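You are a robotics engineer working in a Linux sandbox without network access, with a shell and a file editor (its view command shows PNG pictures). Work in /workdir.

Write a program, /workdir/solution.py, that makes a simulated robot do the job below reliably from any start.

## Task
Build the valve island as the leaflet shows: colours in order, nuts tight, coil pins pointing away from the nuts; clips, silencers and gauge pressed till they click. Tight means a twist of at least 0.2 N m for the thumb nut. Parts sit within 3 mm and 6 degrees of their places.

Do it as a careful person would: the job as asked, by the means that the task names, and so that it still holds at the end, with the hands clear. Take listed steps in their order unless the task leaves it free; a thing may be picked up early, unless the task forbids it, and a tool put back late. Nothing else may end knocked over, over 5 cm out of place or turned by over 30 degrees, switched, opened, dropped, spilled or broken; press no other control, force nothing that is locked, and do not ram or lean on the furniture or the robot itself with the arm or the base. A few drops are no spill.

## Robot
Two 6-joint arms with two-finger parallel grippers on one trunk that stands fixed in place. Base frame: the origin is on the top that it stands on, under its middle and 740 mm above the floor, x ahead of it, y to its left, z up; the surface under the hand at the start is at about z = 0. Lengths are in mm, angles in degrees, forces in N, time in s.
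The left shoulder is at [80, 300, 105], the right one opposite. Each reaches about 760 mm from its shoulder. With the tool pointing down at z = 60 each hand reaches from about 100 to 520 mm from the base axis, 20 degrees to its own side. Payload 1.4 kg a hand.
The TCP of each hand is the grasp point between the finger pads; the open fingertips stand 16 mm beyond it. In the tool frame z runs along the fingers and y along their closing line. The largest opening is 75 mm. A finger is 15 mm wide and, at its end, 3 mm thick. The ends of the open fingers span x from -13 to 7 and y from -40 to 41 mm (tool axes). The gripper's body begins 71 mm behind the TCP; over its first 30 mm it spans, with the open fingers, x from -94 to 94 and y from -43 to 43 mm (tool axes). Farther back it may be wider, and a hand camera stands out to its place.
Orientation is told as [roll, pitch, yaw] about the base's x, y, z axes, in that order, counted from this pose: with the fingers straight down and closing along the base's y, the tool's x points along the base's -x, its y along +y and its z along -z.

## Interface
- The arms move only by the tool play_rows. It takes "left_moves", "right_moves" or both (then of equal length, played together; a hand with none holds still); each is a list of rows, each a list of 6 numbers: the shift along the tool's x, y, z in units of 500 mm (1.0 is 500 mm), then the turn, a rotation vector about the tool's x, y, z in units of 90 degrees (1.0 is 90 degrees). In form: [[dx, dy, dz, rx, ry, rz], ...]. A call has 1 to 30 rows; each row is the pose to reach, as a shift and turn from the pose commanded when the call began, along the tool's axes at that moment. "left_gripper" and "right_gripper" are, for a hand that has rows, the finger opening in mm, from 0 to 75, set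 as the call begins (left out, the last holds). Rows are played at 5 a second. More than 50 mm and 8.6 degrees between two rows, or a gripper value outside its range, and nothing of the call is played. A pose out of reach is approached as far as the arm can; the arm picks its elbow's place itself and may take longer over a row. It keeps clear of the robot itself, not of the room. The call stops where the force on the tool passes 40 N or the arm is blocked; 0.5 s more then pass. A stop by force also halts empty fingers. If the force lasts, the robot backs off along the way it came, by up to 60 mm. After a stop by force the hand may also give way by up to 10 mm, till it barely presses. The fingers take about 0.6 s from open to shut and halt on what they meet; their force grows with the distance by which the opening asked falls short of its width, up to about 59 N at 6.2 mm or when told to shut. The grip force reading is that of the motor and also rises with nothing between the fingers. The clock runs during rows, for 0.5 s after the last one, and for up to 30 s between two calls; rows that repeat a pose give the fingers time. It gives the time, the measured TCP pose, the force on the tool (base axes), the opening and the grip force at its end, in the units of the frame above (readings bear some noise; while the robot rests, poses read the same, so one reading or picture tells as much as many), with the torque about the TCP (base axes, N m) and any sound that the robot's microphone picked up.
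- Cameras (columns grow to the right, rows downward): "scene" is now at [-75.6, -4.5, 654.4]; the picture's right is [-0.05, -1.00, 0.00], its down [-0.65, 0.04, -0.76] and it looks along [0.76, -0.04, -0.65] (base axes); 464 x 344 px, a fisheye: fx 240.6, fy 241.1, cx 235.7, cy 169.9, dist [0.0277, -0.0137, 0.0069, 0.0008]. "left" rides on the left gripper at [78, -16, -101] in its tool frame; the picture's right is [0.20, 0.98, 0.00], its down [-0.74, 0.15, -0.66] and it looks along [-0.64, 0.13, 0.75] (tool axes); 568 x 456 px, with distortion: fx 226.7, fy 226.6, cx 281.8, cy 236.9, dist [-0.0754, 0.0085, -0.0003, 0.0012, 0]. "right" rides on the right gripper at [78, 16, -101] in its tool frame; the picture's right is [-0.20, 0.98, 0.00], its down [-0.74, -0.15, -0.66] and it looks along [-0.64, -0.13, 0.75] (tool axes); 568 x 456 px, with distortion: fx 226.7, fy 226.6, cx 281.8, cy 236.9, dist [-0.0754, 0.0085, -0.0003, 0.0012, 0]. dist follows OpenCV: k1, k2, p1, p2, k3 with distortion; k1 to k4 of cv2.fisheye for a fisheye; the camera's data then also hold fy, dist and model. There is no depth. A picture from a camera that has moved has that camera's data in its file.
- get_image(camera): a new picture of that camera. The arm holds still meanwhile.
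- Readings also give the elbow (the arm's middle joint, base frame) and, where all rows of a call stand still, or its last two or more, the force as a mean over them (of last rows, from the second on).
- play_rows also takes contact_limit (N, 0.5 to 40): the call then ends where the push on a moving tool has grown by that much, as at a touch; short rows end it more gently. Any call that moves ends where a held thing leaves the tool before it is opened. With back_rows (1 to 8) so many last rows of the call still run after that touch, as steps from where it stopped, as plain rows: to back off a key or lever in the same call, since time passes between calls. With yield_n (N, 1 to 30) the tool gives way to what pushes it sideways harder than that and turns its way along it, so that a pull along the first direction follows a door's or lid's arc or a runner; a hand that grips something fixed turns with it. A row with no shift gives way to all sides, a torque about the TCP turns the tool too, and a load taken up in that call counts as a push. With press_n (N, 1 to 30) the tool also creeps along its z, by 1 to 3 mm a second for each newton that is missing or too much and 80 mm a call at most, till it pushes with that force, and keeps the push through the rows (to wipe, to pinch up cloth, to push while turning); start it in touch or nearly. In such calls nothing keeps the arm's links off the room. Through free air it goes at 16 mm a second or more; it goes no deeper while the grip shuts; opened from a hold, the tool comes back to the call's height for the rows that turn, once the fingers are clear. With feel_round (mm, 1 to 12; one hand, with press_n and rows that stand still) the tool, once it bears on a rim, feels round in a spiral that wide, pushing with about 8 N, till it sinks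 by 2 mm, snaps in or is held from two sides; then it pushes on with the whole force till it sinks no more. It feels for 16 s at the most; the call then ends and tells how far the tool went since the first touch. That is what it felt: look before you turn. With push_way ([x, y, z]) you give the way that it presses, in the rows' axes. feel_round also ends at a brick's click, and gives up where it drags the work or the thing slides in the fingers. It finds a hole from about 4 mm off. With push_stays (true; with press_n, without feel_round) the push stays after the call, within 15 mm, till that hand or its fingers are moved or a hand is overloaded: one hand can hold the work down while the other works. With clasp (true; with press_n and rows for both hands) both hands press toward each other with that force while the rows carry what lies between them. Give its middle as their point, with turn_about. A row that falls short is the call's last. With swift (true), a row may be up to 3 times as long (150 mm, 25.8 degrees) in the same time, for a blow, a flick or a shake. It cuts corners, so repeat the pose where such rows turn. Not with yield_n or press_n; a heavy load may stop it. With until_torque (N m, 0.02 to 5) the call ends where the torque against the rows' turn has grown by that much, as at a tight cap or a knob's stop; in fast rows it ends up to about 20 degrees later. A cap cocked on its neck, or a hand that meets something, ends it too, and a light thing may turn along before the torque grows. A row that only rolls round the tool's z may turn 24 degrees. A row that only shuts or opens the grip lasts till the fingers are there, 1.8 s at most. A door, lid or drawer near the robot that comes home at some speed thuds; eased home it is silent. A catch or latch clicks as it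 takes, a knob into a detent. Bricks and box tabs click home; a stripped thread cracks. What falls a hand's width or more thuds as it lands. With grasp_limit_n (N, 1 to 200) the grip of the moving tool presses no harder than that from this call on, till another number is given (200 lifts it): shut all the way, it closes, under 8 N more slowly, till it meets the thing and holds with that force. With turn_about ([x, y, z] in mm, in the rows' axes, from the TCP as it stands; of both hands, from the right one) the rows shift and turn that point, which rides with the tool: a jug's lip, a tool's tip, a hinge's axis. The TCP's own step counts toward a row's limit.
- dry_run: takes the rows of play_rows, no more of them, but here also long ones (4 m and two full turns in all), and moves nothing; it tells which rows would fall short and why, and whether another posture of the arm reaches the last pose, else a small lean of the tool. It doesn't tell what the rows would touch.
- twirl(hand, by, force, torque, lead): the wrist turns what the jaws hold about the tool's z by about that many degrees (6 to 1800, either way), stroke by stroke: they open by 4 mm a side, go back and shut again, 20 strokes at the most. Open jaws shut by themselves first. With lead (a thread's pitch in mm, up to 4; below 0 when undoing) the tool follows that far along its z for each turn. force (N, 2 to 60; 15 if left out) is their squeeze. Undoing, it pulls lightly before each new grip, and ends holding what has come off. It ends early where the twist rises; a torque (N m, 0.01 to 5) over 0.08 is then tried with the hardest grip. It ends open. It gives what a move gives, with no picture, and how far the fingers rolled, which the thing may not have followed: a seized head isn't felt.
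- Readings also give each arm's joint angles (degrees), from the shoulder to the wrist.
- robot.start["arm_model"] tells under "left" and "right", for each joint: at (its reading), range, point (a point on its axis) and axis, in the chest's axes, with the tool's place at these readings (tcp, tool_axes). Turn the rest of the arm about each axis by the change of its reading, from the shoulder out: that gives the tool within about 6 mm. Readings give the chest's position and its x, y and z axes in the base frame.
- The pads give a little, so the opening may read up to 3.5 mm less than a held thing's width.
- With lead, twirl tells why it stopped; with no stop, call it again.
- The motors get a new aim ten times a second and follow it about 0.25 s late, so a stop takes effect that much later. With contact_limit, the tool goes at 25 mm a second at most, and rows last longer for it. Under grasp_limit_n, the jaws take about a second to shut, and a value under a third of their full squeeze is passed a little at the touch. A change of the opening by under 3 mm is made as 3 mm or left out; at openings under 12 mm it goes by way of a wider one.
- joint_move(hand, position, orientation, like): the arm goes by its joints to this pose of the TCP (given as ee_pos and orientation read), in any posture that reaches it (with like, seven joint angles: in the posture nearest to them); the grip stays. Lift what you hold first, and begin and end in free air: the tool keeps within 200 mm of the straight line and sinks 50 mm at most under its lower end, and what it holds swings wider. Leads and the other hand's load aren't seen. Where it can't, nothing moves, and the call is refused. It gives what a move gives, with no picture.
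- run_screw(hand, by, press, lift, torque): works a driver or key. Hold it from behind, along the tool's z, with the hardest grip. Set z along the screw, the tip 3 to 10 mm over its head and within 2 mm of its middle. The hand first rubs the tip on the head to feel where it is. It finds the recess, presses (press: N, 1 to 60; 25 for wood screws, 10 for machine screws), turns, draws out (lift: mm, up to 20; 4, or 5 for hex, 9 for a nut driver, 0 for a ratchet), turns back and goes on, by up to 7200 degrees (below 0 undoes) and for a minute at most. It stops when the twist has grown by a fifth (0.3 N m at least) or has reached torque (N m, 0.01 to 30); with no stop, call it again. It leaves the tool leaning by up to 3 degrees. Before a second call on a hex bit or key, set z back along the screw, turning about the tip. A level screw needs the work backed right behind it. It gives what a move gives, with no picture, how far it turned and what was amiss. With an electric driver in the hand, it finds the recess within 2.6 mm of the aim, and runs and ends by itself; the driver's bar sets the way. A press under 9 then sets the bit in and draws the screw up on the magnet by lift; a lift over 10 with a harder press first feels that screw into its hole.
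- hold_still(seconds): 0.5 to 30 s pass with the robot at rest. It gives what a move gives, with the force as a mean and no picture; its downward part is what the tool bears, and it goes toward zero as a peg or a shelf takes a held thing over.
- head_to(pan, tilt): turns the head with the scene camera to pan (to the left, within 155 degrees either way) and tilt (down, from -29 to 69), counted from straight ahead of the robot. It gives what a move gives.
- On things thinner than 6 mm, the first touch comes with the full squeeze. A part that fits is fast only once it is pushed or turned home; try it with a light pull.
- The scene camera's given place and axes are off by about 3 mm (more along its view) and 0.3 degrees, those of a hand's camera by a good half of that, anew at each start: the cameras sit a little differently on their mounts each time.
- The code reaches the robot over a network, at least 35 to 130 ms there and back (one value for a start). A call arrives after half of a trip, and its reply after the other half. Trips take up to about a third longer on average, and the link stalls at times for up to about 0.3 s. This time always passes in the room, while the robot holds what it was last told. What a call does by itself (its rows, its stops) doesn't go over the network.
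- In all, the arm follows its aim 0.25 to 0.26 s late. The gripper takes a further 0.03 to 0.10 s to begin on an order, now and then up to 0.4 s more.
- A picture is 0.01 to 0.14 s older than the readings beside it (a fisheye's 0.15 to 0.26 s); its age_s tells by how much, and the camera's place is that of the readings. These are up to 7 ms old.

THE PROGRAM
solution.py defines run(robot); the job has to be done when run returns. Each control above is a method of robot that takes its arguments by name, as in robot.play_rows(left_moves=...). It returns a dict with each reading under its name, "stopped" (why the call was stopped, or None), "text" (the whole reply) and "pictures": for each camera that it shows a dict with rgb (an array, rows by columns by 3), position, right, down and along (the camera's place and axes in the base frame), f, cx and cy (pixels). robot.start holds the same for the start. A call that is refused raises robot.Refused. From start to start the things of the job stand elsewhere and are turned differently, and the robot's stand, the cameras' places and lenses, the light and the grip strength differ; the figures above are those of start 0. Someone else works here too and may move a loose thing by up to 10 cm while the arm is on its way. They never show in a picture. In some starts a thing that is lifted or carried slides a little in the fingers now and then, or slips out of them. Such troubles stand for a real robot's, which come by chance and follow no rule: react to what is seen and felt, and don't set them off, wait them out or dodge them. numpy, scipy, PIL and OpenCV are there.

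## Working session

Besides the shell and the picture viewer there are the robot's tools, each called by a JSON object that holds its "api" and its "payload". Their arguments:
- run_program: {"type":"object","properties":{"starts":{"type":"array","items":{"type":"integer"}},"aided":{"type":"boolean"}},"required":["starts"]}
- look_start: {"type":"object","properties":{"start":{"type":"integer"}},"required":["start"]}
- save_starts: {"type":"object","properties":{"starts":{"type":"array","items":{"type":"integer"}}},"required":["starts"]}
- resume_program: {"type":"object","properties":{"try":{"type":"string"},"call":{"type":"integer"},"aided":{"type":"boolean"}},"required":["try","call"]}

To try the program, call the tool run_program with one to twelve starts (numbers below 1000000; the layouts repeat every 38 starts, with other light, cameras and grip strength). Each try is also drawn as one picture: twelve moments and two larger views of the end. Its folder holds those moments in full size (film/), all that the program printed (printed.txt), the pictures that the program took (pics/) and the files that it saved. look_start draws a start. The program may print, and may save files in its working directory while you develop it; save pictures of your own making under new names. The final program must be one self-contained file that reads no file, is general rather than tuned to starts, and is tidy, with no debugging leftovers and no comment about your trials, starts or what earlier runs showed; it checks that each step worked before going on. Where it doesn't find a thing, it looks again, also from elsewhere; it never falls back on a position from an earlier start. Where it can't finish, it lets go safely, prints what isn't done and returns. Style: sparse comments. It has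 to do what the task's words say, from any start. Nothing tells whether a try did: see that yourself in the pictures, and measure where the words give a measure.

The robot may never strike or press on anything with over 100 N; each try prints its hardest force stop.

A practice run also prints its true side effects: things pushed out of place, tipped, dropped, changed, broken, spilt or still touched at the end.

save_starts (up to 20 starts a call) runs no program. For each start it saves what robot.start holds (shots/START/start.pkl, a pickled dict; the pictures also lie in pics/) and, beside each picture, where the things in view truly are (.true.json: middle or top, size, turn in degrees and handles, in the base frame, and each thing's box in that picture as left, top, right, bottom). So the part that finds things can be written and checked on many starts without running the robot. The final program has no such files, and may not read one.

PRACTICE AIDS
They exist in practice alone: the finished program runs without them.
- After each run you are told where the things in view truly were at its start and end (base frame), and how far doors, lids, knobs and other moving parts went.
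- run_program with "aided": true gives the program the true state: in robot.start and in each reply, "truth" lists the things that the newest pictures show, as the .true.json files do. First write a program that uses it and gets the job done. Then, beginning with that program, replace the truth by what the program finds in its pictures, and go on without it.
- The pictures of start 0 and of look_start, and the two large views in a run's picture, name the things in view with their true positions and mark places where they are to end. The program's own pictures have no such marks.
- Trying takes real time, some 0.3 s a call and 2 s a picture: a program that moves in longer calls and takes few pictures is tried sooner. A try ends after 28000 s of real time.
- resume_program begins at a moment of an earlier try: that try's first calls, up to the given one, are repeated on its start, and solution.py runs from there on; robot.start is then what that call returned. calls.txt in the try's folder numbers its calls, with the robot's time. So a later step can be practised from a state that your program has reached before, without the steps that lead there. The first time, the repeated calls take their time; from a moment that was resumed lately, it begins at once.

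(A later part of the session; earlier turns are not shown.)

```bash
cd /workdir && cat src/l_handle.py src/m_fit.py
```

```text
# ---------------------------------------------------------------- looking round, picking up, laying down

HEAD_POSES = ((28, 60), (-28, 60))


class Handler(World):
    def travel(self, arm, q, opening=None, settle=False, again=True):
        opening, arm.trim = arm.opening if opening is None else opening, np.zeros(6)
        router = Router(self, arm, opening if arm.part is None else arm.width)
        if arm.adrift:
            for path in router.ways_up(arm.q)[:1]:
                if len(path) > 1:
                    arm.follow(path)
            arm.jump(arm.q)
        paths = router.route(arm.q, q)
        if len(paths) > 1 and len(paths[0]) > 1 and opening != arm.opening:
            arm.follow(paths.pop(0))
        arm.follow(*paths, grip=None if opening == arm.opening else opening, settle=settle)
        if again and norm(gap(arm.tcp, arm.frames(q)[6])[:3]) > (7.5 if settle else 16):
            arm.adrift = True
            self.travel(arm, q, opening, settle, False)

    def make_room(self, arm):
        if np.abs(arm.q - arm.park).max() > 8:
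            self.travel(arm, arm.park)

    def look_at(self, arm, target, like=None, distance=245):
        """A picture of a point by a hand's camera; an empty hand opens for it."""
        self.make_room(arm.other)
        opening = 75.0 if arm.part is None else None
        for q in itertools.islice(Router(self, arm, opening or arm.width).lookouts(target, like, distance), 4):
            try:
                Router(self, arm, opening or arm.width).route(arm.q, q)
            except Trouble:
                continue
            self.travel(arm, q, opening)
            return arm.picture()
        raise Trouble(f'the {arm.name} hand gets no view')

    def prepare(self):
        """Finds the fixed things, parks the arms, and lets each hand learn its errors on the manifold."""
        for pose in ((), (0, 48), (25, 48), (-25, 48)):
            view = self.scene(*pose)
            fit = find_manifold(view)
            if fit.score > 0.6:
                break
        else:
            raise Unfinished('the manifold was not found')
        self.origin = shift(*fit.pose[:2, 3]) @ rz(bearing(fit.pose[:3, 0]))
        views = [view] + [self.scene(*pose) for pose in HEAD_POSES]
        self.furnish(views)
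        for view in views:
            self.sight_island(view)
            self.take_stock(view)
        for arm in self.arms:
            arm.park = self.parking(arm, 45)
            self.travel(arm, arm.park, 75.0)
        views += [self.scene(*pose) for pose in HEAD_POSES]
        self.furnish(views)
        for view in views[-2:]:
            self.take_stock(view)
        for arm in self.arms:
            self.calibrate(arm)

    def furnish(self, views):
        self.mat = find_mat(views)
        self.mat[0, 0] = max(self.mat[0, 0], -40)
        leaflet = max((find_leaflet(view, self.manifold) for view in views[::2]), key=lambda fit: fit.score)
        rail = max((find_rail(view) for view in views), key=lambda fit: fit.score)
        self.furniture = [(LEAFLET, leaflet.pose)] + [(RAIL, rail.pose)] * (rail.score > 0.6)

    def parking(self, arm, outward):
        room = Room(self.solids())
        poses = [TUCKED + (arm.side * heading, 0, 0, 0, 0, 0) for heading in range(outward, -16, -15)]
        return next((q for q in poses if hand_clearance(arm, q, room, 75, enough=50) >= 45), poses[-1])

    def calibrate(self, arm):
        seen = 0
        for along, yaw, lean in ((40, 0, -20), (-60, 55, -35), (-20, -55, -5), (80, -20, -45), (0, 25, -10), (0, 0, -30)):
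            target = apply(self.manifold, (0, 30 * arm.side + along, DECK))
            view = self.look_at(arm, target, rz(bearing(target - arm.foot) / 2 + yaw) @ ry(lean) @ DOWN, 270)
            self.sight_fingers(view)
            if self.sight_island(view):
                self.take_stock(view)
                seen += 1
            if seen == 4:
                return
        if seen < 2:
            raise Unfinished(f'the {arm.name} hand does not see the manifold')

    def search(self, kind, around=None):
        """Looks with the head, then with the hands wherever least has been seen, till a part of this kind shows."""
        self.unseen = np.maximum(self.unseen, 0.3)
        for outward in (45, 0):
            for arm in self.arms:
                self.travel(arm, self.parking(arm, outward))
            for pose in HEAD_POSES:
                self.take_stock(self.scene(*pose))
            if any(part.kind is kind and part.quality > 0.4 for part in self.loose):
                return
        hidden = Room([solid for body in self.bodies() for solid in hull(*body)]).distances(SPOTS).min(0) < 15
        (near, far), (right, left) = self.mat
        on_mat = (SPOTS[:, 0] > near + 20) & (SPOTS[:, 0] < far - 50) & (SPOTS[:, 1] > right + 50) & (SPOTS[:, 1] < left)
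        patches = norm(SPOTS[:, None] - SPOTS[None, ::2], axis=2) < 110
        for _ in range(30):
            reach = np.array([norm(SPOTS[:, :2] - arm.foot[:2], axis=1) for arm in self.arms])
            weights = self.unseen * on_mat * ~hidden * (reach.min(0) < 680)
            if around is not None:
                weights *= 1 + 10 * (norm(SPOTS - around, axis=1) < 160)
            best = (weights @ patches).argmax()
            target = np.average(SPOTS, 0, weights * patches[:, best] + 1e-9)
            self.unseen[patches[:, best]] *= 0.4
            try:
                arm = min(self.arms, key=lambda a: norm(target - a.foot))
                self.take_stock(self.look_at(arm, target, distance=280), any_way=True)
            except Trouble:
                continue
            if any(part.kind is kind and part.quality > 0.35 for part in self.loose):
                return
        raise Unfinished(f'no {kind.name} was found')

    def choose(self, seat, parts, ways):
        """The part that is easiest to take for a seat, and the plan for it."""
        options = []
        for way in ways:
            for part in parts:
                plan = Plan(self, part, seat, way)
                doubt = 20 * max(0.5 - part.quality, 0) + 4 * part.failures - 3 * (part.seen_by is not None)
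                options.append((plan.cost + doubt, part, plan))
            if min(option[0] for option in options) < (HAND_OVER + 3 if way == DIRECT else np.inf):
                break
        return min(options, key=lambda option: option[0])[1:]

    def fetch(self, seat):
        """Gets a part into a hand, held so that it can go to its seat."""
        last_seen = None
        for _ in range(18):
            parts = [part for part in self.loose if part.kind is seat.kind]
            if not parts:
                self.search(seat.kind, last_seen)
                continue
            part, plan = self.choose(seat, parts, (DIRECT, DETOUR, ROUGH))
            last_seen = part.centre
            if self.take(part, plan):
                if plan.next_rest is None:
                    return plan.place
                self.lay_down(plan.place, plan.next_rest)
        raise Trouble(f'no {seat.kind.name} could be picked up')

    def take(self, part, plan):
        """One step toward holding a part: a close look, clearing round it, or the pick. Tells if it is held."""
        arm = plan.pick.arm if plan.pick else min(self.arms, key=lambda a: norm(part.centre - a.foot))
        if part.seen_by is not arm:
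            self.inspect(arm, part, plan.pick and plan.pick.tool)
        elif plan.pick:
            return self.pick(part, plan.pick, plan.way == ROUGH)
        else:
            part.failures, part.seen_by = part.failures + 1, None
            for other in [p for p in self.loose if p is not part and norm(p.centre - part.centre) < 170]:
                if Plan(self, part, plan.seat, ROUGH, [other]).pick:
                    self.set_aside(other)
                    break
        return False

    def set_aside(self, part):
        """Moves a part to where it is easily reached."""
        seat, spot = next(seat for seat in SEATS[::-1] if seat.kind is part.kind), part.centre
        for _ in range(6):
            parts = [p for p in self.loose if p.kind is part.kind and norm(p.centre - spot) < 30]
            if not parts:
                return
            part, plan = self.choose(seat, parts, (ASIDE, ROUGH))
            if plan.pick is None:
                return
            if self.take(part, plan):
                return self.lay_down(plan.place, plan.next_rest)

    def clear_ahead(self, seat):
        """Brings out the parts that the island would shut in once this seat is filled."""
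        later = SEATS[SEATS.index(seat) + 1:]
        for part in list(self.loose):
            last = next((s for s in later[::-1] if s.kind is part.kind), None)
            if last and part in self.loose and part.quality > 0.4 and norm(part.centre - self.manifold[:3, 3]) < 330:
                gone = [p for p in self.loose if KINDS.index(p.kind) < KINDS.index(part.kind)]
                if Plan(self, part, last, DETOUR, gone, last.island).pick is None:
                    if Plan(self, part, last, DETOUR, gone).pick or not Plan(self, part, last, ROUGH, gone, last.island).pick:
                        self.set_aside(part)

    def inspect(self, arm, part, like):
        """Looks at a part and what lies round it from close by."""
        centre = part.centre
        part.trust = 0.0
        view = self.look_at(arm, centre, like)
        found = self.take_stock(view, centre, 140)
        there = [p for p in found if p.kind is part.kind and norm(p.centre - centre) < 30]
        if not any(p.quality > 0.83 for p in there):
            for doubtful in there:
                doubtful.trust = 0.0
            found += self.take_stock(view, centre, 25 if there else 140, any_way=True)
        for old in self.loose:
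            old.seen_by = arm if old in found and norm(old.centre - centre) < 60 else None
            old.failures = max(old.failures, part.failures * (norm(old.centre - centre) < 24))
        if part in self.loose:
            self.loose.remove(part)

    def grasp(self, part, stance, rough=False):
        """Shuts the fingers on a part after a last look at it. Tells if they hold it."""
        arm = stance.arm
        self.travel(arm, arm.solve(shift(0, 0, LIFT) @ stance.tool), stance.opening, settle=True)
        fit = self.refit(arm.picture(), part)
        part.seen_by = None
        if fit.score < max(0.66 - 0.1 * part.failures, 0.4) or norm(fit.pose[:3, 3] - part.pose[:3, 3]) > 10:
            part.failures += 0.5
            return False
        T = fit.pose @ inv(part.pose) @ stance.tool
        part.pose, part.failures = fit.pose, part.failures + 1
        above = arm.line(shift(0, 0, LIFT - 8) @ T)
        arm.follow(above, arm.line(shift(0, 0, 1) @ T, above[-1]), speed=0.35, settle=True)
        arm.settle(T, 1.8, 3)
        off = gap(arm.tcp, T)
        if norm(off[:3]) < 7:
            arm.grip(0, 200 if stance.proper else 22)
        loose = rough or not stance.proper
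        if not stance.width - 4.5 - 12 * loose < arm.width < min(stance.width + 2.5 + 20 * loose, stance.opening - 2):
            self.let_go(arm, stance.opening)
            return False
        arm.part, arm.in_hand = part, nudge(np.eye(4), off * (1, 0, 1, 0, 1, 0)) @ inv(stance.grip)
        arm.held_width = arm.width
        return True

    def pick(self, part, stance, rough):
        stance.arm.misses.append(stance.tool)
        if not self.grasp(part, stance, rough):
            return False
        stance.arm.misses.pop()
        self.loose.remove(part)
        self.rise(stance.arm, LIFT)
        return True

    def rise(self, arm, height):
        arm.trim = np.zeros(6)
        path = arm.line(shift(0, 0, height) @ arm.tcp)
        arm.follow(path[:max((arm.leeway(path) > -2).sum(), 2)], speed=0.4)

    def let_go(self, arm, opening, lift=LIFT):
        arm.part = None
        arm.grip(opening)
        self.rise(arm, lift)

    def lay_down(self, stance, rest):
        arm, part = stance.arm, stance.arm.part
        self.travel(arm, arm.solve(shift(0, 0, LIFT) @ stance.tool), settle=True)
        self.sight_held(arm.picture())
        T = stance.part_pose @ inv(arm.in_hand)
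        if not arm.holds:
            raise Trouble(f'the {part.kind.name} slipped out')
        if not (arm.leeway(arm.solve(T)) > 0 and (LOW_POINTS @ T[2] > LOW_MARGINS - 2.5).all()):
            T = stance.tool
            T[2, 3] -= min(apply(T @ arm.in_hand, part.kind.shape.rims[:, 0])[:, 2].min(), (LOW_POINTS @ T[2]).min())
        arm.follow(arm.line(shift(0, 0, 4) @ T), speed=0.35, settle=True)
        q = arm.solve(T)
        arm.play(arm.shaken(q + arm.give(q, -2 * EZ), (1.0, 0.75)))
        self.loose.append(Part(part.kind, rest, stance.part_pose))
        self.let_go(arm, stance.opening)

    def put_away(self, arm):
        """Lays down a part however it lies in the fingers."""
        part, room, options = arm.part, self.room_for(arm, FINISHED), []
        part.pose, opening = arm.tcp @ arm.in_hand, min(arm.width + 22, 75)
        axes = slice(2, 3) if part.kind.turned else slice(0, 3)
        spots = free_spots(self, room, part)
        for lean, yaw, spot in itertools.product(range(-50, 41, 5), range(-120, 121, 40), spots):
            T = shift(spot) @ rz(bearing(spot - arm.foot) + yaw) @ ry(lean) @ DOWN
            pose = T @ arm.in_hand
            tilts = [norm(pose[2, axes] - rest[2, axes]) + 0.03 * k for k, rest in enumerate(part.kind.rests)]
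            if part.kind.turned and abs(pose[2, 2]) > 0.7:
                tilts = np.add(tilts, norm(pose[2, :2]))
            up = -apply(pose, part.kind.shape.rims[::3, 0])[:, 2].min()
            extra = max((LOW_MARGINS - LOW_POINTS @ T[2]).max() - up, 0)
            cost = 30 * min(tilts) + extra + abs(lean + 10) / 20 + abs(yaw) / 80 + norm(spot - arm.foot) / 150
            options.append((cost, int(np.argmin(tilts)), shift(0, 0, up + extra) @ T))
        for _, rest, T in sorted(options, key=lambda option: option[0]):
            qs = arm.solve(np.array([T, shift(0, 0, LIFT) @ T]))
            if arm.leeway(qs).min() > 3 and all(hand_clearance(arm, q, room, opening) > 5 for q in qs):
                return self.lay_down(Stance(arm, T @ arm.in_hand, inv(arm.in_hand), arm.width, opening), rest)
        raise Trouble(f'no place is free for the {part.kind.name}')


# ---------------------------------------------------------------- fitting a part

THREAD, NUT_HOLD, NUT_OPENING, ARCH = 6.0, 10.5 + TIP, 40.0, 14.0
CLUTCH, TWIST = 26, 0.33
PUSH_FITS = (COIL_CLIP, PLUG_SILENCER, PLUG_GAUGE)


class Fitting:
    """A held part and its seat. Heights count from the seat."""

    def __init__(self, world, seat, stance):
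        self.world, self.seat, self.arm, self.opening = world, seat, stance.arm, stance.opening
        self.spin = rz(bearing((inv(world.manifold) @ stance.part_pose)[:3, 0]) * seat.kind.turned)
        self.arm.snapped = False

    @property
    def home(self):
        return self.world.manifold @ self.seat.pose

    def goal(self, height):
        return self.home @ shift(0, 0, height) @ self.spin @ inv(self.arm.in_hand)

    @property
    def offset(self):
        return apply(inv(self.home) @ self.arm.tcp @ self.arm.in_hand, self.seat.mouth) - self.seat.mouth

    @property
    def entered(self):
        return self.offset[2] < self.seat.travel - 3.2 and norm(self.offset[:2]) < 3.5

    def push(self, q, force):
        return self.arm.give(q, -force * EZ, apply(self.arm.in_hand, self.seat.mouth))

    def measure(self):
        view = self.arm.picture()
        self.world.follow_island(view)
        if not (self.arm.holds and self.world.sight_held(view)):
            raise Trouble(f'the {self.seat.kind.name} is not seen in the fingers')

    def check_grip(self):
        """The part may have slid so that the hand no longer fits at the seat."""
        arm, room = self.arm, self.world.room_for(self.arm)
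        lowest = THREAD * (self.seat.kind is THUMB_NUT)
        qs = arm.solve(np.array([self.goal(h) for h in np.linspace(lowest, self.seat.travel + 4, 3)]))
        for opening in (self.opening, arm.width + 8) if arm.leeway(qs).min() > 0.5 else ():
            if all(hand_clearance(arm, q, room, opening) > 0.5 for q in qs):
                self.opening = opening
                return
        raise Trouble(f'the {self.seat.kind.name} has slid in the fingers')

    def feel(self, moves, force):
        """Pushes lightly while the part's mouth makes small moves."""
        arm, mouth = self.arm, self.home @ shift(self.seat.mouth)
        rows = arm.solve(np.array([mouth @ move @ inv(mouth) @ self.goal(self.offset[2]) for move in moves]))
        arm.play([command + self.push(rows[-1], force) for command in arm.led(rows)])

    def enter(self):
        """Brings the part's hole onto its post, or its stem into its port."""
        arm, rim = self.arm, self.seat.travel
        self.world.travel(arm, arm.solve(self.goal(rim + 20)), settle=True)
        for radius in (4, 5, 4, 6):
            self.measure()
            self.check_grip()
            arm.follow(arm.line(self.goal(rim + 4)), speed=0.3, settle=True)
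            self.measure()
            arm.settle(self.goal(rim + 3.5), 0.8, 2.5)
            arm.follow(arm.line(self.goal(max(rim - 9, 0))), speed=0.15)
            if self.offset[2] > rim - 4:
                radii = radius * np.r_[np.linspace(0.3, 1, 14), 1, 1, 0.9, 0.8, 0.6, 0.4, 0.2, 0]
                self.feel([shift(r * np.cos(0.8 * k), r * np.sin(0.8 * k)) for k, r in enumerate(radii)], 3)
            self.measure()
            if self.entered:
                return
            self.world.rise(arm, rim + 12 - self.offset[2])
        raise Trouble(f'the {self.seat.name} does not go in')

    def lower(self):
        """Slides a valve or a coil down, rocking it if it catches."""
        arm = self.arm
        arm.follow(arm.line(self.goal(1.5)), speed=0.2)
        for rock in (2.5, 4, 6, 0):
            q = arm.solve(self.goal(0))
            arm.play(arm.shaken(q + self.push(q, 3)))
            if self.offset[2] < 2.5:
                return
            self.feel([rz(rock * np.sin(k * np.pi / 4)) for k in range(17)], 5)
        raise Trouble(f'the {self.seat.name} does not go down')

    @property
    def too_slanted(self):
        """Whether the wrist would bear too much of a firm push."""
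        return np.abs(self.push(self.arm.q, 30)).max() > 20

    def press(self):
        arm = self.arm
        arm.trim = np.zeros(6)
        for force in (5, 13, 21, 27, 33):
            if not arm.snapped:
                q = arm.solve(self.goal(np.clip(self.offset[2], 0, 8)))
                arm.play(arm.shaken(q + self.push(q, force), (1.0, 0.75)))
        if not arm.snapped:
            q = arm.solve(self.goal(0))
            arm.play(arm.shaken(q))
            before = self.offset[2]
            arm.play(arm.shaken(q + self.push(q, -3), (1.0, 0.75)))
            rise = self.offset[2] - before
            arm.play(arm.shaken(q, (1.0, 0.75)))
            if rise > 3:
                raise Trouble(f'the {self.seat.name} does not click')
        arm.play([arm.command(arm.solve(self.goal(0)))] * 2)

    def on_nut(self, yaw, height):
        return self.home @ shift(0, 0, height + NUT_HOLD) @ rz(yaw) @ DOWN

    @property
    def yaw(self):
        heading = bearing(apply(inv(self.home), self.arm.foot) * -1)
        return heading + wrap(bearing((inv(self.home) @ self.arm.tcp @ DOWN)[:3, 0]) - heading)

    def sweep(self):
        """The yaws between which the hand can turn the nut, and open at either end."""
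        arm, rooms = self.arm, (self.world.room_for(self.arm, MANIFOLD), self.world.room_for(self.arm))
        ends = []
        for step in (-4, 4):
            yaw = end = self.yaw
            while True:
                q = arm.solve(self.on_nut(yaw + step, 0))
                if arm.leeway(q) < 4 or hand_clearance(arm, q, rooms[0], NUT_OPENING) < 6:
                    break
                yaw += step
                end = yaw if hand_clearance(arm, q, rooms[1], NUT_OPENING) > 7 else end
            ends.append(end)
        if ends[1] - ends[0] < 60:
            raise Trouble(f'the hand has no room to turn the {self.seat.name}')
        return ends

    def go_back(self, yaw, height):
        """Opens, turns back above the nut and the valve's tube, and comes down round the nut."""
        arm, shares = self.arm, np.linspace(0, 1, 50)
        lifts = ARCH * np.minimum(shares * max(abs(yaw - self.yaw), 20) / 20, 1)
        poses = [self.on_nut(a, height + lift) for a, lift in zip(np.linspace(self.yaw, yaw, 50), lifts)]
        rows = arm.paced(arm.solve(np.array(poses)), 2.5)
        down = [arm.command(arm.solve(self.on_nut(yaw, height + ARCH * share))) for share in (0.6, 0.15, -0.1, -0.1)]
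        arm.play([arm.command(arm.q)] * 3 + arm.led(rows) + arm.shaken(rows[-1]) + down, NUT_OPENING, swift=True)

    def turn(self, yaw, height, wait, force):
        """Turns the nut with a grip that slips when it seats."""
        arm = self.arm
        rows = arm.paced(arm.solve(np.array([self.on_nut(a, height) for a in np.linspace(self.yaw, yaw, 50)])), 2.5)
        commands = [command + arm.give(q, -force * EZ) for command, q in zip(arm.led(rows), rows)]
        arm.play([arm.command(arm.q)] * wait + commands, 0, swift=True, grasp_limit_n=CLUTCH)
        if not 21 < arm.width < 28:
            raise Trouble(f'the {self.seat.name} is not in the fingers')

    def screw(self, left):
        """Runs the nut down by about so many turns, the last part in short steps, and tightens it."""
        arm, world, (low, high) = self.arm, self.world, self.sweep()
        arm.part, arm.trim = None, np.zeros(6)
        for stroke in range(int(4000 / (high - low))):
            height, free, at = np.clip(left, 0, THREAD), 360 * left - 90, high
            self.go_back(high, height)
            if stroke % 3 == 0:
                world.unsettle(0.7, 0.3)
                world.follow_island(arm.picture())
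            arm.settle(self.on_nut(high, height), 4, 3.5)
            stops = [low] if free > high - low else np.arange(high - np.clip(free, 40, high - low - 21), low + 20, -40)
            for stop in stops:
                self.turn(stop, max(height - 0.5, 0), 5 * (at == high), 2.5 * (stroke == 0))
                left, at = left - (at - stop) / 360, stop
                idle = max(np.median(arm.idle_twists), 0.1)
                if left > 0.25:
                    arm.idle_twists.append(arm.twist)
                elif (arm.twist > idle + 0.08 or left < -0.5 and stop == stops[-1]) and self.tighten(idle):
                    return
        raise Trouble(f'the {self.seat.name} does not get tight')

    def tighten(self, idle):
        """Twists with the hardest grip. Tells if the nut stood a twist well beyond what free turning reads."""
        arm, twists = self.arm, [0.0]
        arm.grip(0)
        q, start = arm.q, self.yaw
        for torque in np.arange(0.5, 3.4, 0.2):
            arm.play([arm.command(q + arm.give(q, 0 * EZ, torque=-torque * EZ))] * 3)
            twists.append(arm.twist - idle)
            if np.mean(twists[-2:]) > TWIST or start - self.yaw > 4 and max(twists[-2:]) < 0.1:
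                break
        return np.mean(twists[-2:]) > TWIST or len(twists) > 12 and np.mean(twists[-5:]) > TWIST - 0.05

    def release(self):
        nut = self.seat.kind is THUMB_NUT
        self.world.unsettle(0.7, 0.3)
        self.world.let_go(self.arm, NUT_OPENING if nut else self.opening, 45)
```

```bash
cd /workdir && cat src/n_job.py src/j_world.py src/e_kin.py src/f_bench.py; cat rec.py
```

```text
# ---------------------------------------------------------------- the job


class Builder(Handler):
    def find_on(self, seat, view):
        """Where a view shows a part of the right kind on a seat or on its way down to it, or None."""
        self.follow_island(view)
        home, others, best = self.manifold @ seat.pose, self.screens(view), None
        for yaw, height in itertools.product((0,) if seat.kind.turned else (0, -14, 14), np.arange(0, seat.travel, 5)):
            guess = home @ shift(seat.mouth) @ rz(yaw) @ shift(np.subtract((0, 0, height), seat.mouth))
            fit = Fit(view, seat.kind.shape, guess, (1, 1, 3, 1.5, 1.5, 4), others)
            best = fit if best is None or fit.score > best.score + 0.03 else best
            if best.score > 0.75:
                break
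        off = gap(home, best.pose)
        return best.pose if best.score > 0.5 and norm(off[:2]) < 3 + 0.5 * abs(off[5]) else None

    def look_on(self, seat):
        """Like find_on, from a few sides."""
        target = apply(self.manifold @ seat.pose, seat.kind.shape.middle)
        arm = min(self.arms, key=lambda a: norm(target - a.foot))
        for yaw in (0, 60):
            like = rz(bearing(target - arm.foot) + yaw * (1 if arm.side < 0 else -1)) @ ry(-10) @ DOWN
            pose = self.find_on(seat, self.look_at(arm, target, like, 210))
            if pose is not None:
                return pose
        return None

    def sits(self, seat, pose):
        off = np.full(6, np.inf) if pose is None else gap(self.manifold @ seat.pose, pose)
        return norm(off[:2]) < 2.5 and abs(off[2]) < 2.7 and norm(off[3:5 if seat.kind.turned else 6]) < 4.5

    def take_again(self, seat, pose):
        """Grips from above a part that stands on its seat."""
        upright = shift(pose[:3, 3]) @ rz(bearing(pose[:3, 0]))
        part = Part(seat.kind, 0, upright)
        plan = Plan(self, part, seat, DIRECT)
        if plan.pick:
            self.make_room(plan.pick.arm.other)
            self.travel(plan.pick.arm, plan.pick.arm.solve(shift(0, 0, LIFT) @ plan.pick.tool), plan.pick.opening)
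            self.follow_island(plan.pick.arm.picture())
        if not (plan.pick and self.grasp(part, plan.pick)):
            raise Trouble(f'the {seat.name} could not be gripped again')
        return Fitting(self, seat, plan.pick if seat.kind.turned else plan.place)

    def fit(self, seat, pose):
        """Fits a part, which may be on its seat already at this pose."""
        left = THREAD if pose is None else gap(self.manifold @ seat.pose, pose)[2] - 1
        if pose is None:
            stance = self.fetch(seat)
            stance.arm.misses.append(stance.tool)
            fitting = Fitting(self, seat, stance)
            fitting.enter()
            stance.arm.misses.pop()
            if seat.kind in PUSH_FITS and fitting.too_slanted:
                fitting.arm.follow(fitting.arm.line(fitting.goal(2)), speed=0.15, settle=True)
                fitting.release()
                pose = self.find_on(seat, fitting.arm.picture())
                if pose is None:
                    raise Trouble(f'the {seat.name} did not stay in')
        if pose is not None:
            fitting = self.take_again(seat, pose)
        try:
            if pose is not None:
                fitting.measure()
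            if seat.kind is THUMB_NUT:
                fitting.screw(left)
            elif seat.kind in PUSH_FITS:
                fitting.press()
            else:
                fitting.lower()
        finally:
            fitting.release()
        if not (self.sits(seat, self.find_on(seat, fitting.arm.picture())) or self.sits(seat, self.look_on(seat))):
            raise Trouble(f'the {seat.name} is not in its place')

    def relocate(self):
        """Finds the manifold with the head, in case it was pushed."""
        view = self.scene(bearing(self.manifold[:3, 3]), 55)
        poses = [self.manifold] + guess_poses(view, self.island, DECK, range(-30, 31, 5))
        fit = max((Fit(view, self.island, pose, [15, 15, 1, 0.1, 0.1, 5], self.screens(view)[1:], (4, 3, 2, 1.5, 1.5))
                   for pose in poses), key=lambda f: f.score)
        off = gap(self.manifold, fit.pose)
        if fit.score > 0.55 and (norm(off[:2]) > 6 or abs(off[5]) > 2.5):
            self.origin = shift(*fit.pose[:2, 3]) @ rz(bearing(fit.pose[:3, 0]))
            self.errors.x[PLACE] = self.errors.P[PLACE] = self.errors.P[:, PLACE] = 0
            self.unsettle(5, 1.5)

    def recover(self):
        """Empties the hands, parks them, and looks for what has moved or fallen."""
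        for arm in self.arms:
            if arm.part is not None:
                arm.play([arm.command(arm.q)] * 2)
            if arm.holds:
                self.rise(arm, 55)
                self.put_away(arm)
            elif arm.part is not None:
                arm.part, below = None, arm.tcp[:3, 3] * (1, 1, 0)
                self.take_stock(self.look_at(arm, below, distance=300), any_way=True)
        for arm in self.arms:
            self.make_room(arm)
        self.relocate()

    def mount(self, seat):
        for attempt in range(8):
            try:
                if attempt:
                    self.recover()
                if seat in (SEATS[0], SEATS[8]):
                    self.clear_ahead(seat)
                self.fit(seat, self.look_on(seat) if attempt else None)
                return
            except (Trouble, self.robot.Refused, np.linalg.LinAlgError) as trouble:
                reason = trouble
        raise Unfinished(reason)

    def withdraw(self):
        for arm in self.arms * 2:
            try:
                if arm.holds:
                    self.put_away(arm)
                arm.part = None
                if arm.park is not None:
                    self.make_room(arm)
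            except (Trouble, self.robot.Refused):
                continue


def run(robot):
    builder, left = Builder(robot), list(SEATS)
    try:
        builder.prepare()
        while left:
            builder.mount(left[0])
            left.pop(0)
            builder.island = left[0].island if left else FINISHED
    except (Unfinished, Trouble, robot.Refused) as reason:
        print(f'Stopped: {reason}. Not done: {", ".join(seat.name for seat in left)}.')
    builder.withdraw()


# ---------------------------------------------------------------- the workplace

FIT_NOISE = (0.15, 0.15, 0.15, 0.05, 0.05, 0.05)


class World:
    """What is known of the workplace, and the looking that keeps it so."""

    def __init__(self, robot):
        self.robot, self.errors = robot, Errors()
        self.arms = [Arm(robot, name, self.errors) for name in ('left', 'right')]
        self.arms[0].other, self.arms[1].other = self.arms[::-1]
        self.loose, self.island, self.furniture, self.origin, self.mat = [], MANIFOLD, [], None, None
        self.unseen = np.ones(len(SPOTS))

    def place(self, x):
        return self.origin @ shift(*x[PLACE[:2]]) @ rz(x[PLACE[2]])

    @property
    def manifold(self):
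        return self.place(self.errors.x)

    def bodies(self):
        return [(self.island, self.manifold), (STAND, np.eye(4)), *self.furniture]

    def solids(self, without=(), island=None):
        (_, far), (right, left) = self.mat
        bounds = [slab((far, far + 200), (-1500, 1500), (0, 900)), slab((-500, far), (right - 200, right), (0, 900)),
                  slab((150, far), (left, left + 700), (0, 110))]
        bodies = [(island or self.island, self.manifold), *self.bodies()[1:]]
        bodies += [part.body for part in self.loose if part not in without]
        return bounds + [solid for body in bodies for solid in hull(*body)]

    def room_for(self, arm, island=None):
        return Room(self.solids(island=island) + arm_solids(arm.other.frames(arm.other.q)))

    def screens(self, view):
        """The known bodies that may hide things in a view."""
        bodies = self.bodies()
        for arm in self.arms:
            if arm is view.arm:
                bodies += [(finger_screen(round(arm.width)), arm.tcp)] + arm.load()
            else:
                bodies += arm_screens(arm.side, arm.frames(arm.q), arm.width)
        return bodies

    def scene(self, pan=None, tilt=None):
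        reply = self.robot.start
        if pan is not None:
            self.robot.head_to(pan=pan, tilt=tilt)
            self.robot.hold_still(seconds=0.5)
            reply = self.robot.get_image(camera='scene')
        view = View(reply['pictures']['scene'])
        given = view.pose
        view.camera, view.states, view.arm = lambda x: nudge(given, x[SCENE]), SCENE, None
        view.pose = view.camera(self.errors.x)
        return view

    def sight(self, view, shape, pose_of, states, others=(), least=0.55, wide=True, silhouette=False):
        """Learns from where a view shows a body whose pose follows from the state. Tells if it was seen."""
        errors = self.errors
        guess = pose_of(errors.x)
        H, before = errors.expect(lambda x: inv(view.camera(x)) @ pose_of(x), states, FIT_NOISE)
        A = np.array([view.pixels(apply(nudge(guess, 0.01 * e), shape.middle)) for e in np.r_[np.eye(6), [[0] * 6]]])
        A = (A[:6] - A[6]).T * 100
        weights = np.linalg.inv(A @ before @ A.T + np.eye(2))
        offsets = [d for d in 8.0 * (np.argwhere(np.ones((15, 15))) - 7) if d @ weights @ d <= 3 * 3 * wide]
        starts = [nudge(guess, before @ A.T @ weights @ d) for d in offsets]
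        if len(starts) > 3:
            rough = sorted((Fit(view, shape, guess, before, others, (6, 4), s) for s in starts), key=lambda f: -f.score)
            starts = [fit.pose for fit in rough[:3]]
        fit = max((Fit(view, shape, guess, before, others, start=s, silhouette=silhouette) for s in starts),
                  key=lambda f: f.score)
        view.score, view.fit = fit.score, fit
        if fit.score < least or fit.count < 40:
            return False
        errors.learn(H, before, gap(guess, fit.pose), np.linalg.inv(fit.info) if len(offsets) == 1 else before)
        view.pose = view.camera(errors.x)
        return len(offsets) == 1 or self.sight(view, shape, pose_of, states, others, least, False, silhouette)

    def sight_island(self, view):
        others = self.screens(view)[1:] + [part.body for part in self.loose]
        return self.sight(view, self.island, self.place, np.r_[view.states, PLACE], others)

    def unsettle(self, shifted, turned):
        """The manifold stands loose and may have been pushed."""
        self.errors.P[PLACE, PLACE] += np.square([shifted, shifted, turned])

    def follow_island(self, view):
        if not self.sight_island(view):
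            self.unsettle(8, 3)
            if not self.sight_island(view):
                raise Trouble('the manifold is not where it was')

    def sight_fingers(self, view):
        arm = view.arm
        return self.sight(view, fingers(round(arm.width, 1)), arm.tool, arm.first + MOUNT, least=0.45, wide=False,
                          silhouette=True)

    def sight_held(self, view):
        """Measures how the part lies in the fingers."""
        arm = view.arm
        others = [(finger_screen(round(arm.width)), arm.tcp), (self.island, self.manifold)]
        spread = spread_about(inv(arm.in_hand) @ shift(0, 0, 8), (3, 0.2, 3, 0.5, 4, 0.7))
        guess = arm.tcp @ arm.in_hand
        fit = Fit(view, arm.part.kind.shape, guess, spread, others)
        for enough, leans in ((0.62, (-16, 0, 16)), (0.5, (-48, -32, 32, 48))):
            if fit.score < enough:
                starts = [arm.tcp @ shift(x, 0, 8 + z) @ ry(a) @ shift(0, 0, -8) @ arm.in_hand
                          for x, z, a in itertools.product((-6, 0, 6), (0, 6), leans)]
                fit = max([fit] + [Fit(view, arm.part.kind.shape, s, spread, others) for s in starts],
                          key=lambda f: f.score)
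        view.held = fit
        if fit.score > 0.4:
            arm.in_hand = inv(arm.tcp) @ fit.pose
        return fit.score > 0.4

    def refit(self, view, part, along=4.0):
        """Measures anew a part that lies about where it was seen."""
        others = self.screens(view) + [p.body for p in self.loose if p is not part]
        return Fit(view, part.kind.shape, part.pose, lying_spread(part.kind, part.pose, along, 1.5, 0.3, 6), others)

    def refurnish(self, view):
        """Measures the leaflet and the rail anew where a hand's picture shows enough of them."""
        for k, (shape, pose) in enumerate(self.furniture * (not view.fisheye)):
            others = [body for body in self.screens(view) if body[0] is not shape]
            fit = Fit(view, shape, pose, spread_about(inv(pose) @ shift(pose[:3, 3]), (4, 4, 0.5, 0.1, 0.2, 0.7)), others)
            if fit.score > 0.65 and fit.count > 50:
                self.furniture[k] = shape, fit.pose

    def take_stock(self, view, near=None, within=np.inf, any_way=False):
        """Brings the list of loose parts up to date with a view."""
        self.refurnish(view)
        reach = 2000 if view.fisheye else 460
        finder = Finder(view, self.screens(view), self.mat, reach)
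        found = finder.parts(KINDS, near, within, any_way)
        for part in found:
            part.trust = part.quality * (1.0 if part.distance < 340 else 0.6) * min(finder.sees(part) + 0.4, 1)
        for old in list(self.loose):
            rivals = [part for part in found if norm(part.centre - old.centre) < 24]
            asked = near is None or norm(old.centre[:2] - near[:2]) < within
            if any(old.trust > 1.3 * part.trust for part in rivals):
                found = [part for part in found if part not in rivals]
            elif rivals or (asked and finder.sees(old) > (0.9 if view.fisheye else 0.6)):
                self.loose.remove(old)
        self.loose += found
        pixels = view.pixels(SPOTS)
        shown = view.inside(pixels) & (nearest(finder.clear, pixels) > 0)
        if near is not None:
            shown &= norm(SPOTS[:, :2] - near[:2], axis=1) < within
        self.unseen[shown] *= 0.4 if view.fisheye else 0.05
        return found


# ---------------------------------------------------------------- arm geometry

DOWN = np.diag([-1.0, 1.0, -1.0, 1.0])
TOOL = DOWN @ shift(44.0, 0.0, 166.3)
AXES = (2, 1, 1, 1, 0, 2)
LOWEST, HIGHEST = np.array([-150, -88, 24, -88, -82, -118.0]), np.array([150, 118, 172, 88, 82, 118.0])


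def chain(base, q):
    """The frames of the six joints and of the TCP."""
    steps = (shift(base) @ rz(q[0]), shift(20, 0) @ ry(q[1]), shift(0, 0, 264) @ ry(q[2]),
             shift(-60, 0, 245) @ ry(q[3] - 180), shift(0, 0, -74) @ rx(q[4]), rz(q[5]), TOOL)
    return list(itertools.accumulate(steps, np.matmul))


def jacobian(frames):
    """Shift (mm) and turn (degrees) of the TCP in base axes, for a degree at each joint."""
    axes = np.array([f[:3, k] for f, k in zip(frames, AXES)])
    arms = frames[6][:3, 3] - np.array([f[:3, 3] for f in frames[:6]])
    return np.r_[np.radians(np.cross(axes, arms)).T, axes.T]


def solve_joints(base, T):
    """Joint angles for one TCP pose or many; nan where it is too far."""
    x, y, z = np.moveaxis(T[..., :3, :] @ (-44.0, 0.0, -166.3, 1.0) - base, -1, 0)
    heading, R = np.arctan2(y, x), np.moveaxis(T[..., :3, :3] * (-1, 1, -1), (-2, -1), (0, 1))
    ahead, left = np.cos(heading) * R[0] + np.sin(heading) * R[1], np.cos(heading) * R[1] - np.sin(heading) * R[0]
    pitch = np.arctan2(ahead[2], R[2, 2])
    out, up = np.hypot(x, y) - 20 + 74 * np.sin(pitch), z + 74 * np.cos(pitch)
    fore = np.hypot(60, 245)
    cosine = (out * out + up * up - 264 ** 2 - fore ** 2) / (2 * 264 * fore)
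    bend = np.arccos(np.where(np.abs(cosine) <= 1, cosine, np.nan))
    lean = np.arctan2(out, up) - np.arctan2(fore * np.sin(bend), 264 + fore * cosine)
    elbow = bend + np.arctan2(60, 245)
    return np.degrees(np.stack([heading, lean, elbow, pitch + np.pi - lean - elbow, -np.arcsin(np.clip(left[2], -1, 1)),
                                np.arctan2(left[0], left[1])], -1))


def pose_from(position, orientation):
    T = shift(position)
    T[:3, :3] = Rotation.from_euler('xyz', orientation, degrees=True).as_matrix()
    return T @ DOWN


def orientation_of(T):
    return Rotation.from_matrix((T @ DOWN)[:3, :3]).as_euler('xyz', degrees=True).tolist()


# ---------------------------------------------------------------- the bench

CELL, PLAN_X, PLAN_Y = 3.0, np.arange(-150, 800, 3.0), np.arange(-950, 950, 3.0)
SPOTS = np.array(list(itertools.product(range(-25, 700, 25), range(-900, 901, 25), [0.0])))


def plan_view(view, z):
    """The picture as seen from above at height z (rows along x), and where it has data."""
    points = np.stack([*np.meshgrid(PLAN_X, PLAN_Y, indexing='ij'), np.full((len(PLAN_X), len(PLAN_Y)), z)], -1)
    pixels = view.pixels(points)
    return sample(view.rgb, pixels), view.inside(pixels)


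def guess_poses(view, shape, z, yaws, count=3):
    """Likely poses of a shape that lies flat, from its look at height z."""
    plan = tone(plan_view(view, z)[0]).astype(np.float32)
    half = int(shape.radius / CELL) + 8
    grid = (np.stack(np.mgrid[-half:half + 1, -half:half + 1], -1) * CELL).reshape(-1, 2)
    eye = np.array([0, 0, 1e4])
    paint = shape.cast(eye, unit(np.c_[grid, np.full(len(grid), z)] - eye))[1].reshape(2 * half + 1, -1)
    look = tone(PAINT[np.where(paint == MIRROR, STEEL, paint)]).astype(np.float32)
    plan = cv2.copyMakeBorder(plan, half, half, half, half, cv2.BORDER_REPLICATE)
    found = []
    for yaw in yaws:
        turned = cv2.warpAffine(look, cv2.getRotationMatrix2D((half, half), float(yaw), 1), look.shape[:2],
                                borderMode=cv2.BORDER_REPLICATE)
        rows, columns = (np.flatnonzero((norm(turned - turned[0, 0], axis=2) > 0.05).any(k)) for k in (1, 0))
        a, b = max(rows[0] - 8, 0), max(columns[0] - 8, 0)
        match = cv2.matchTemplate(plan[a:plan.shape[0] - a, b:plan.shape[1] - b],
                                  turned[a:len(turned) - a, b:len(turned) - b], cv2.TM_CCOEFF_NORMED)
        for _ in range(count):
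            _, score, _, (j, i) = cv2.minMaxLoc(match)
            found.append((score, shift(PLAN_X[i], PLAN_Y[j]) @ rz(yaw)))
            cv2.circle(match, (j, i), 8, -1, -1)
    return [pose for _, pose in sorted(found, key=lambda f: -f[0])[:2 * count]]


def find_manifold(view):
    fits = [Fit(view, MANIFOLD, pose, [15, 15, 1, 0.1, 0.1, 5], reaches=(4, 3, 2, 1.5, 1.5))
            for pose in guess_poses(view, MANIFOLD, DECK, range(-30, 31, 5))]
    return max(fits, key=lambda fit: fit.score)


def mat_colour(view):
    """The mat's colour: the commonest green in the picture."""
    tones = tone(view.rgb[view.blind == 0])
    green = (tones[:, 1] < -0.12) & (tones[:, 2] < -0.03) & (tones[:, 0] > 2.2)
    return np.median(view.rgb[view.blind == 0][green], 0) if green.sum() > 500 else PAINT[MAT]


def find_mat(views):
    """The mat's bounds along x and y."""
    mat = 0
    for view in views:
        plan, known = plan_view(view, 0.0)
        mat = mat + known * (norm((tone(plan) - tone(mat_colour(view)))[..., 1:], axis=2) < 0.13)
    mat = cv2.morphologyEx((mat > 0).astype(np.uint8), cv2.MORPH_OPEN, np.ones((5, 5)))
    rows, columns = (np.flatnonzero(mat.sum(k) > 40) for k in (1, 0))
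    return np.array([PLAN_X[rows[[0, -1]]], PLAN_Y[columns[[0, -1]]]])


def find_leaflet(view, manifold):
    fits = [Fit(view, LEAFLET, manifold @ shift(x, y, 4) @ ry(30), [25, 25, 25, 3, 0.5, 3], reaches=(6, 4, 3, 2))
            for x in (150, 180) for y in range(-120, 121, 30)]
    return max(fits, key=lambda fit: fit.score)


def find_rail(view):
    fits = [Fit(view, RAIL, pose @ shift(0, y), [12, 12, 1, 0.1, 0.1, 5], reaches=(3, 2, 1.5))
            for pose in guess_poses(view, RAIL, 19.0, range(-10, 11, 5)) for y in (-16, 0, 16)]
    return max(fits, key=lambda fit: fit.score)
import pickle as _pk, traceback as _tb, time as _time
NOTES, TRACE = [], []
class _Rec:
    def __init__(s, robot):
        s._r, s.log, s.Refused = robot, [], robot.Refused
        s.start = robot.start; s.log.append(('start', {}, s._pack(robot.start))); s.time = 0
    def _pack(s, o):
        o = dict(o)
        if o.get('pictures'): o['pictures'] = {k: {**p, 'rgb': cv2.imencode('.png', np.asarray(p['rgb']))[1]} for k, p in o['pictures'].items()}
        return o
    def __getattr__(s, name):
        f = getattr(s._r, name)
        def call(**k):
            try: o = f(**k)
            except s.Refused as e:
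                s.log.append((name, k, {'refused': str(e)})); T('REFUSED', name, str(e)[:150]); raise
            s.log.append((name, k, s._pack(o))); s.time = o.get('time', s.time)
            for l in o.get('text', '').splitlines():
                if l.startswith(('heard', 'stopped')) or 'out of reach' in l: T('  >', l.replace('out of reach, approached as far as the arm can', '')[:80])
            return o
        return call
def note(*a): NOTES.append((len(_REC.log),) + a)
def T(*a):
    f = lambda x: ('%.2f' % x if abs(x) < 1.5 else '%.1f' % x) if isinstance(x, (float, np.floating)) else '[' + ' '.join('%.1f' % v for v in x.ravel()) + ']' if isinstance(x, np.ndarray) else str(x)
    TRACE.append('%d #%d ' % (_REC.time, len(_REC.log) - 1) + ' '.join(map(f, a)))
def _wrap(cls, name, after=None, before=None):
    f = getattr(cls, name)
    def g(s, *a, **k):
        if before: before(s, *a, **k)
        try: r = f(s, *a, **k)
        except (Trouble, Unfinished) as e:
            if not getattr(e, 'told', 0):
                e.told = 1; T('TROUBLE', str(e)[:60], '<'.join(x.name for x in _tb.extract_tb(e.__traceback__)[::-1] if x.name != 'g')[:70])
            raise
        if after: after(s, r, *a, **k)
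        return r
    setattr(cls, name, g)
def _snap(W):
    arm = lambda a: dict(aim=a.aim, adrift=a.adrift, park=a.park, opening=a.opening, mount=a.mount)
    return dict(x=W.errors.x.copy(), P=W.errors.P.copy(), origin=W.origin, mat=W.mat, unseen=W.unseen.copy(), furniture=[p for _, p in W.furniture], arms=[arm(a) for a in W.arms],
                loose=[(KINDS.index(p.kind), p.rest, p.pose, p.quality, p.trust, p.failures) for p in W.loose])
def _restore(W, d, k):
    W.errors.x, W.errors.P, W.origin, W.mat, W.unseen = d['x'].copy(), d['P'].copy(), d['origin'], d['mat'], d['unseen'].copy()
    W.furniture = list(zip((LEAFLET, RAIL), d['furniture'])); W.island = SEATS[k].island; W.loose = []
    for a, e in zip(W.arms, d['arms']): a.__dict__.update(e)
    for kind, rest, pose, q, t, f in d['loose']:
        p = Part(KINDS[kind], rest, pose, q); p.trust, p.failures = t, f; W.loose.append(p)
_lean = lambda T_: int(round(np.degrees(np.arcsin(T_[2, 0]))))
def _pic(s, v): s.last = v; note('pic', s.name, v.pose, s.tcp, s.width)
_wrap(Arm, 'picture', _pic)
_wrap(Builder, 'prepare', lambda s, r: T('prepared', s.manifold[:2, 3], len(s.loose), 'weak', [p.kind.name for p in s.loose if p.quality < .4]))
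_wrap(Builder, 'mount', lambda s, r, seat: T('DONE', seat.name, 'cpu %d' % _time.process_time()), lambda s, seat: (note('seat', SEATS.index(seat), _snap(s)), T('==', SEATS.index(seat), seat.name)))
_wrap(Builder, 'inspect', lambda s, r, arm, part, like: T(' inspect', arm.name, part.kind.name, part.centre[:2], [('%s r%d %.2f' % (p.kind.name, p.rest, p.quality)) for p in s.loose if p.seen_by]))
def _refit(s, r, v, part, *a): s.lastfit = r.score, gap(part.pose, r.pose)[:3]
_wrap(Builder, 'refit', _refit)
_wrap(Builder, 'grasp', lambda s, r, part, st, rough=False: T(' grasp', 'ok' if r else 'FAIL', st.arm.name, 'lean', _lean(st.tool), 'w', st.arm.width, st.width, st.opening, 'ROUGH' * rough, 'fit', *s.lastfit, 'off', gap(inv(st.grip), st.arm.in_hand)[:3] if r else ''))
_wrap(Builder, 'lay_down', lambda s, r, st, rest: T(' laid', st.part_pose[:2, 3], rest))
for _n in ('search', 'set_aside', 'put_away', 'recover', 'take_again', 'look_on', 'relocate'):
    _wrap(Builder, _n, None, lambda s, *a, _n=_n, **k: T(' +' + _n, getattr(getattr(a[0], 'kind', a[0]), 'name', '') if a else ''))
_wrap(Builder, 'fetch'); _wrap(Builder, 'fit'); _wrap(Builder, 'clear_ahead')
_wrap(Builder, 'find_on', lambda s, r, seat, v: (note('on', SEATS.index(seat), v.pose, s.manifold), T(' on', v.score, None if r is None else gap(s.manifold @ seat.pose, r))))
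def _m0(s): s.h0, s.o0 = s.arm.in_hand, s.offset
def _m1(s, r):
    v = s.arm.last; note('measure', SEATS.index(s.seat), s.arm.name, v.pose, s.world.manifold, s.arm.tcp, s.arm.in_hand, s.arm.width)
    T('  m', v.score, v.held.score, s.offset, 'was', s.o0, 'slid', gap(inv(s.h0), inv(s.arm.in_hand))[[0, 2, 4]])
_wrap(Fitting, 'measure', _m1, _m0)
_wrap(Fitting, 'enter', None, lambda s: T(' enter', s.arm.name, 'lean', _lean(s.goal(0)), s.opening))
_wrap(Fitting, 'feel', lambda s, r, m, f: T('  felt', s.offset), lambda s, m, f: T('  feel', f, s.offset))
_wrap(Fitting, 'lower', lambda s, r: T('  lowered', s.offset))
_wrap(Fitting, 'press', lambda s, r: T('  pressed', s.arm.snapped, s.offset, [round(o[s.arm.name + '_force'][2]) for _, _, o in _REC.log[s.n0:]]), lambda s: setattr(s, 'n0', len(_REC.log)))
_wrap(Fitting, 'sweep', lambda s, r: T('  sweep', np.array(r), s.yaw))
def _roll(s, r, to, h, *a, **k):
    if not hasattr(s, 'rolls'): s.rolls = []
    off = (inv(s.on_nut(to, h) @ DOWN) @ s.arm.tcp)[:3, 3]; s.rolls.append('%.0f/%.0f' % (norm(off[:2]), off[2]) + (':%.0f' % (100 * s.arm.twist) if a else ''))
_wrap(Fitting, 'turn', _roll); _wrap(Fitting, 'go_back', _roll); _wrap(Fitting, 'screw')
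_wrap(Arm, 'jump', lambda s, r, q: T(' jump', s.name))
def _tight(s, r, idle):
    T('  rolls', ' '.join(s.rolls)); s.rolls = []
    T('  tight', r, idle, [round(100 * o[s.arm.name + '_wrist_torque'][2]) for _, _, o in _REC.log[s.n0 + 1:]], 'by', s.y0 - s.yaw)
_wrap(Fitting, 'tighten', _tight, lambda s, idle: s.__dict__.update(n0=len(_REC.log), y0=s.yaw))
_run = run
def run(robot):
    global _REC
    _REC = _Rec(robot); t = _time.time()
    try: _run(_REC)
    except Exception: T('CRASH', _tb.format_exc()); print(_tb.format_exc()[-200:])
    finally:
        _pk.dump((_REC.log, NOTES), open('log.pkl', 'wb')); open('trace.txt', 'w').write('\n'.join(TRACE) + '\n')
        print('done', sum(' DONE' in l for l in TRACE), 'troubles', sum('TROUBLE' in l for l in TRACE), 'calls', len(_REC.log), 'real %.0f cpu %.0f' % (_time.time() - t, _time.process_time()))
```

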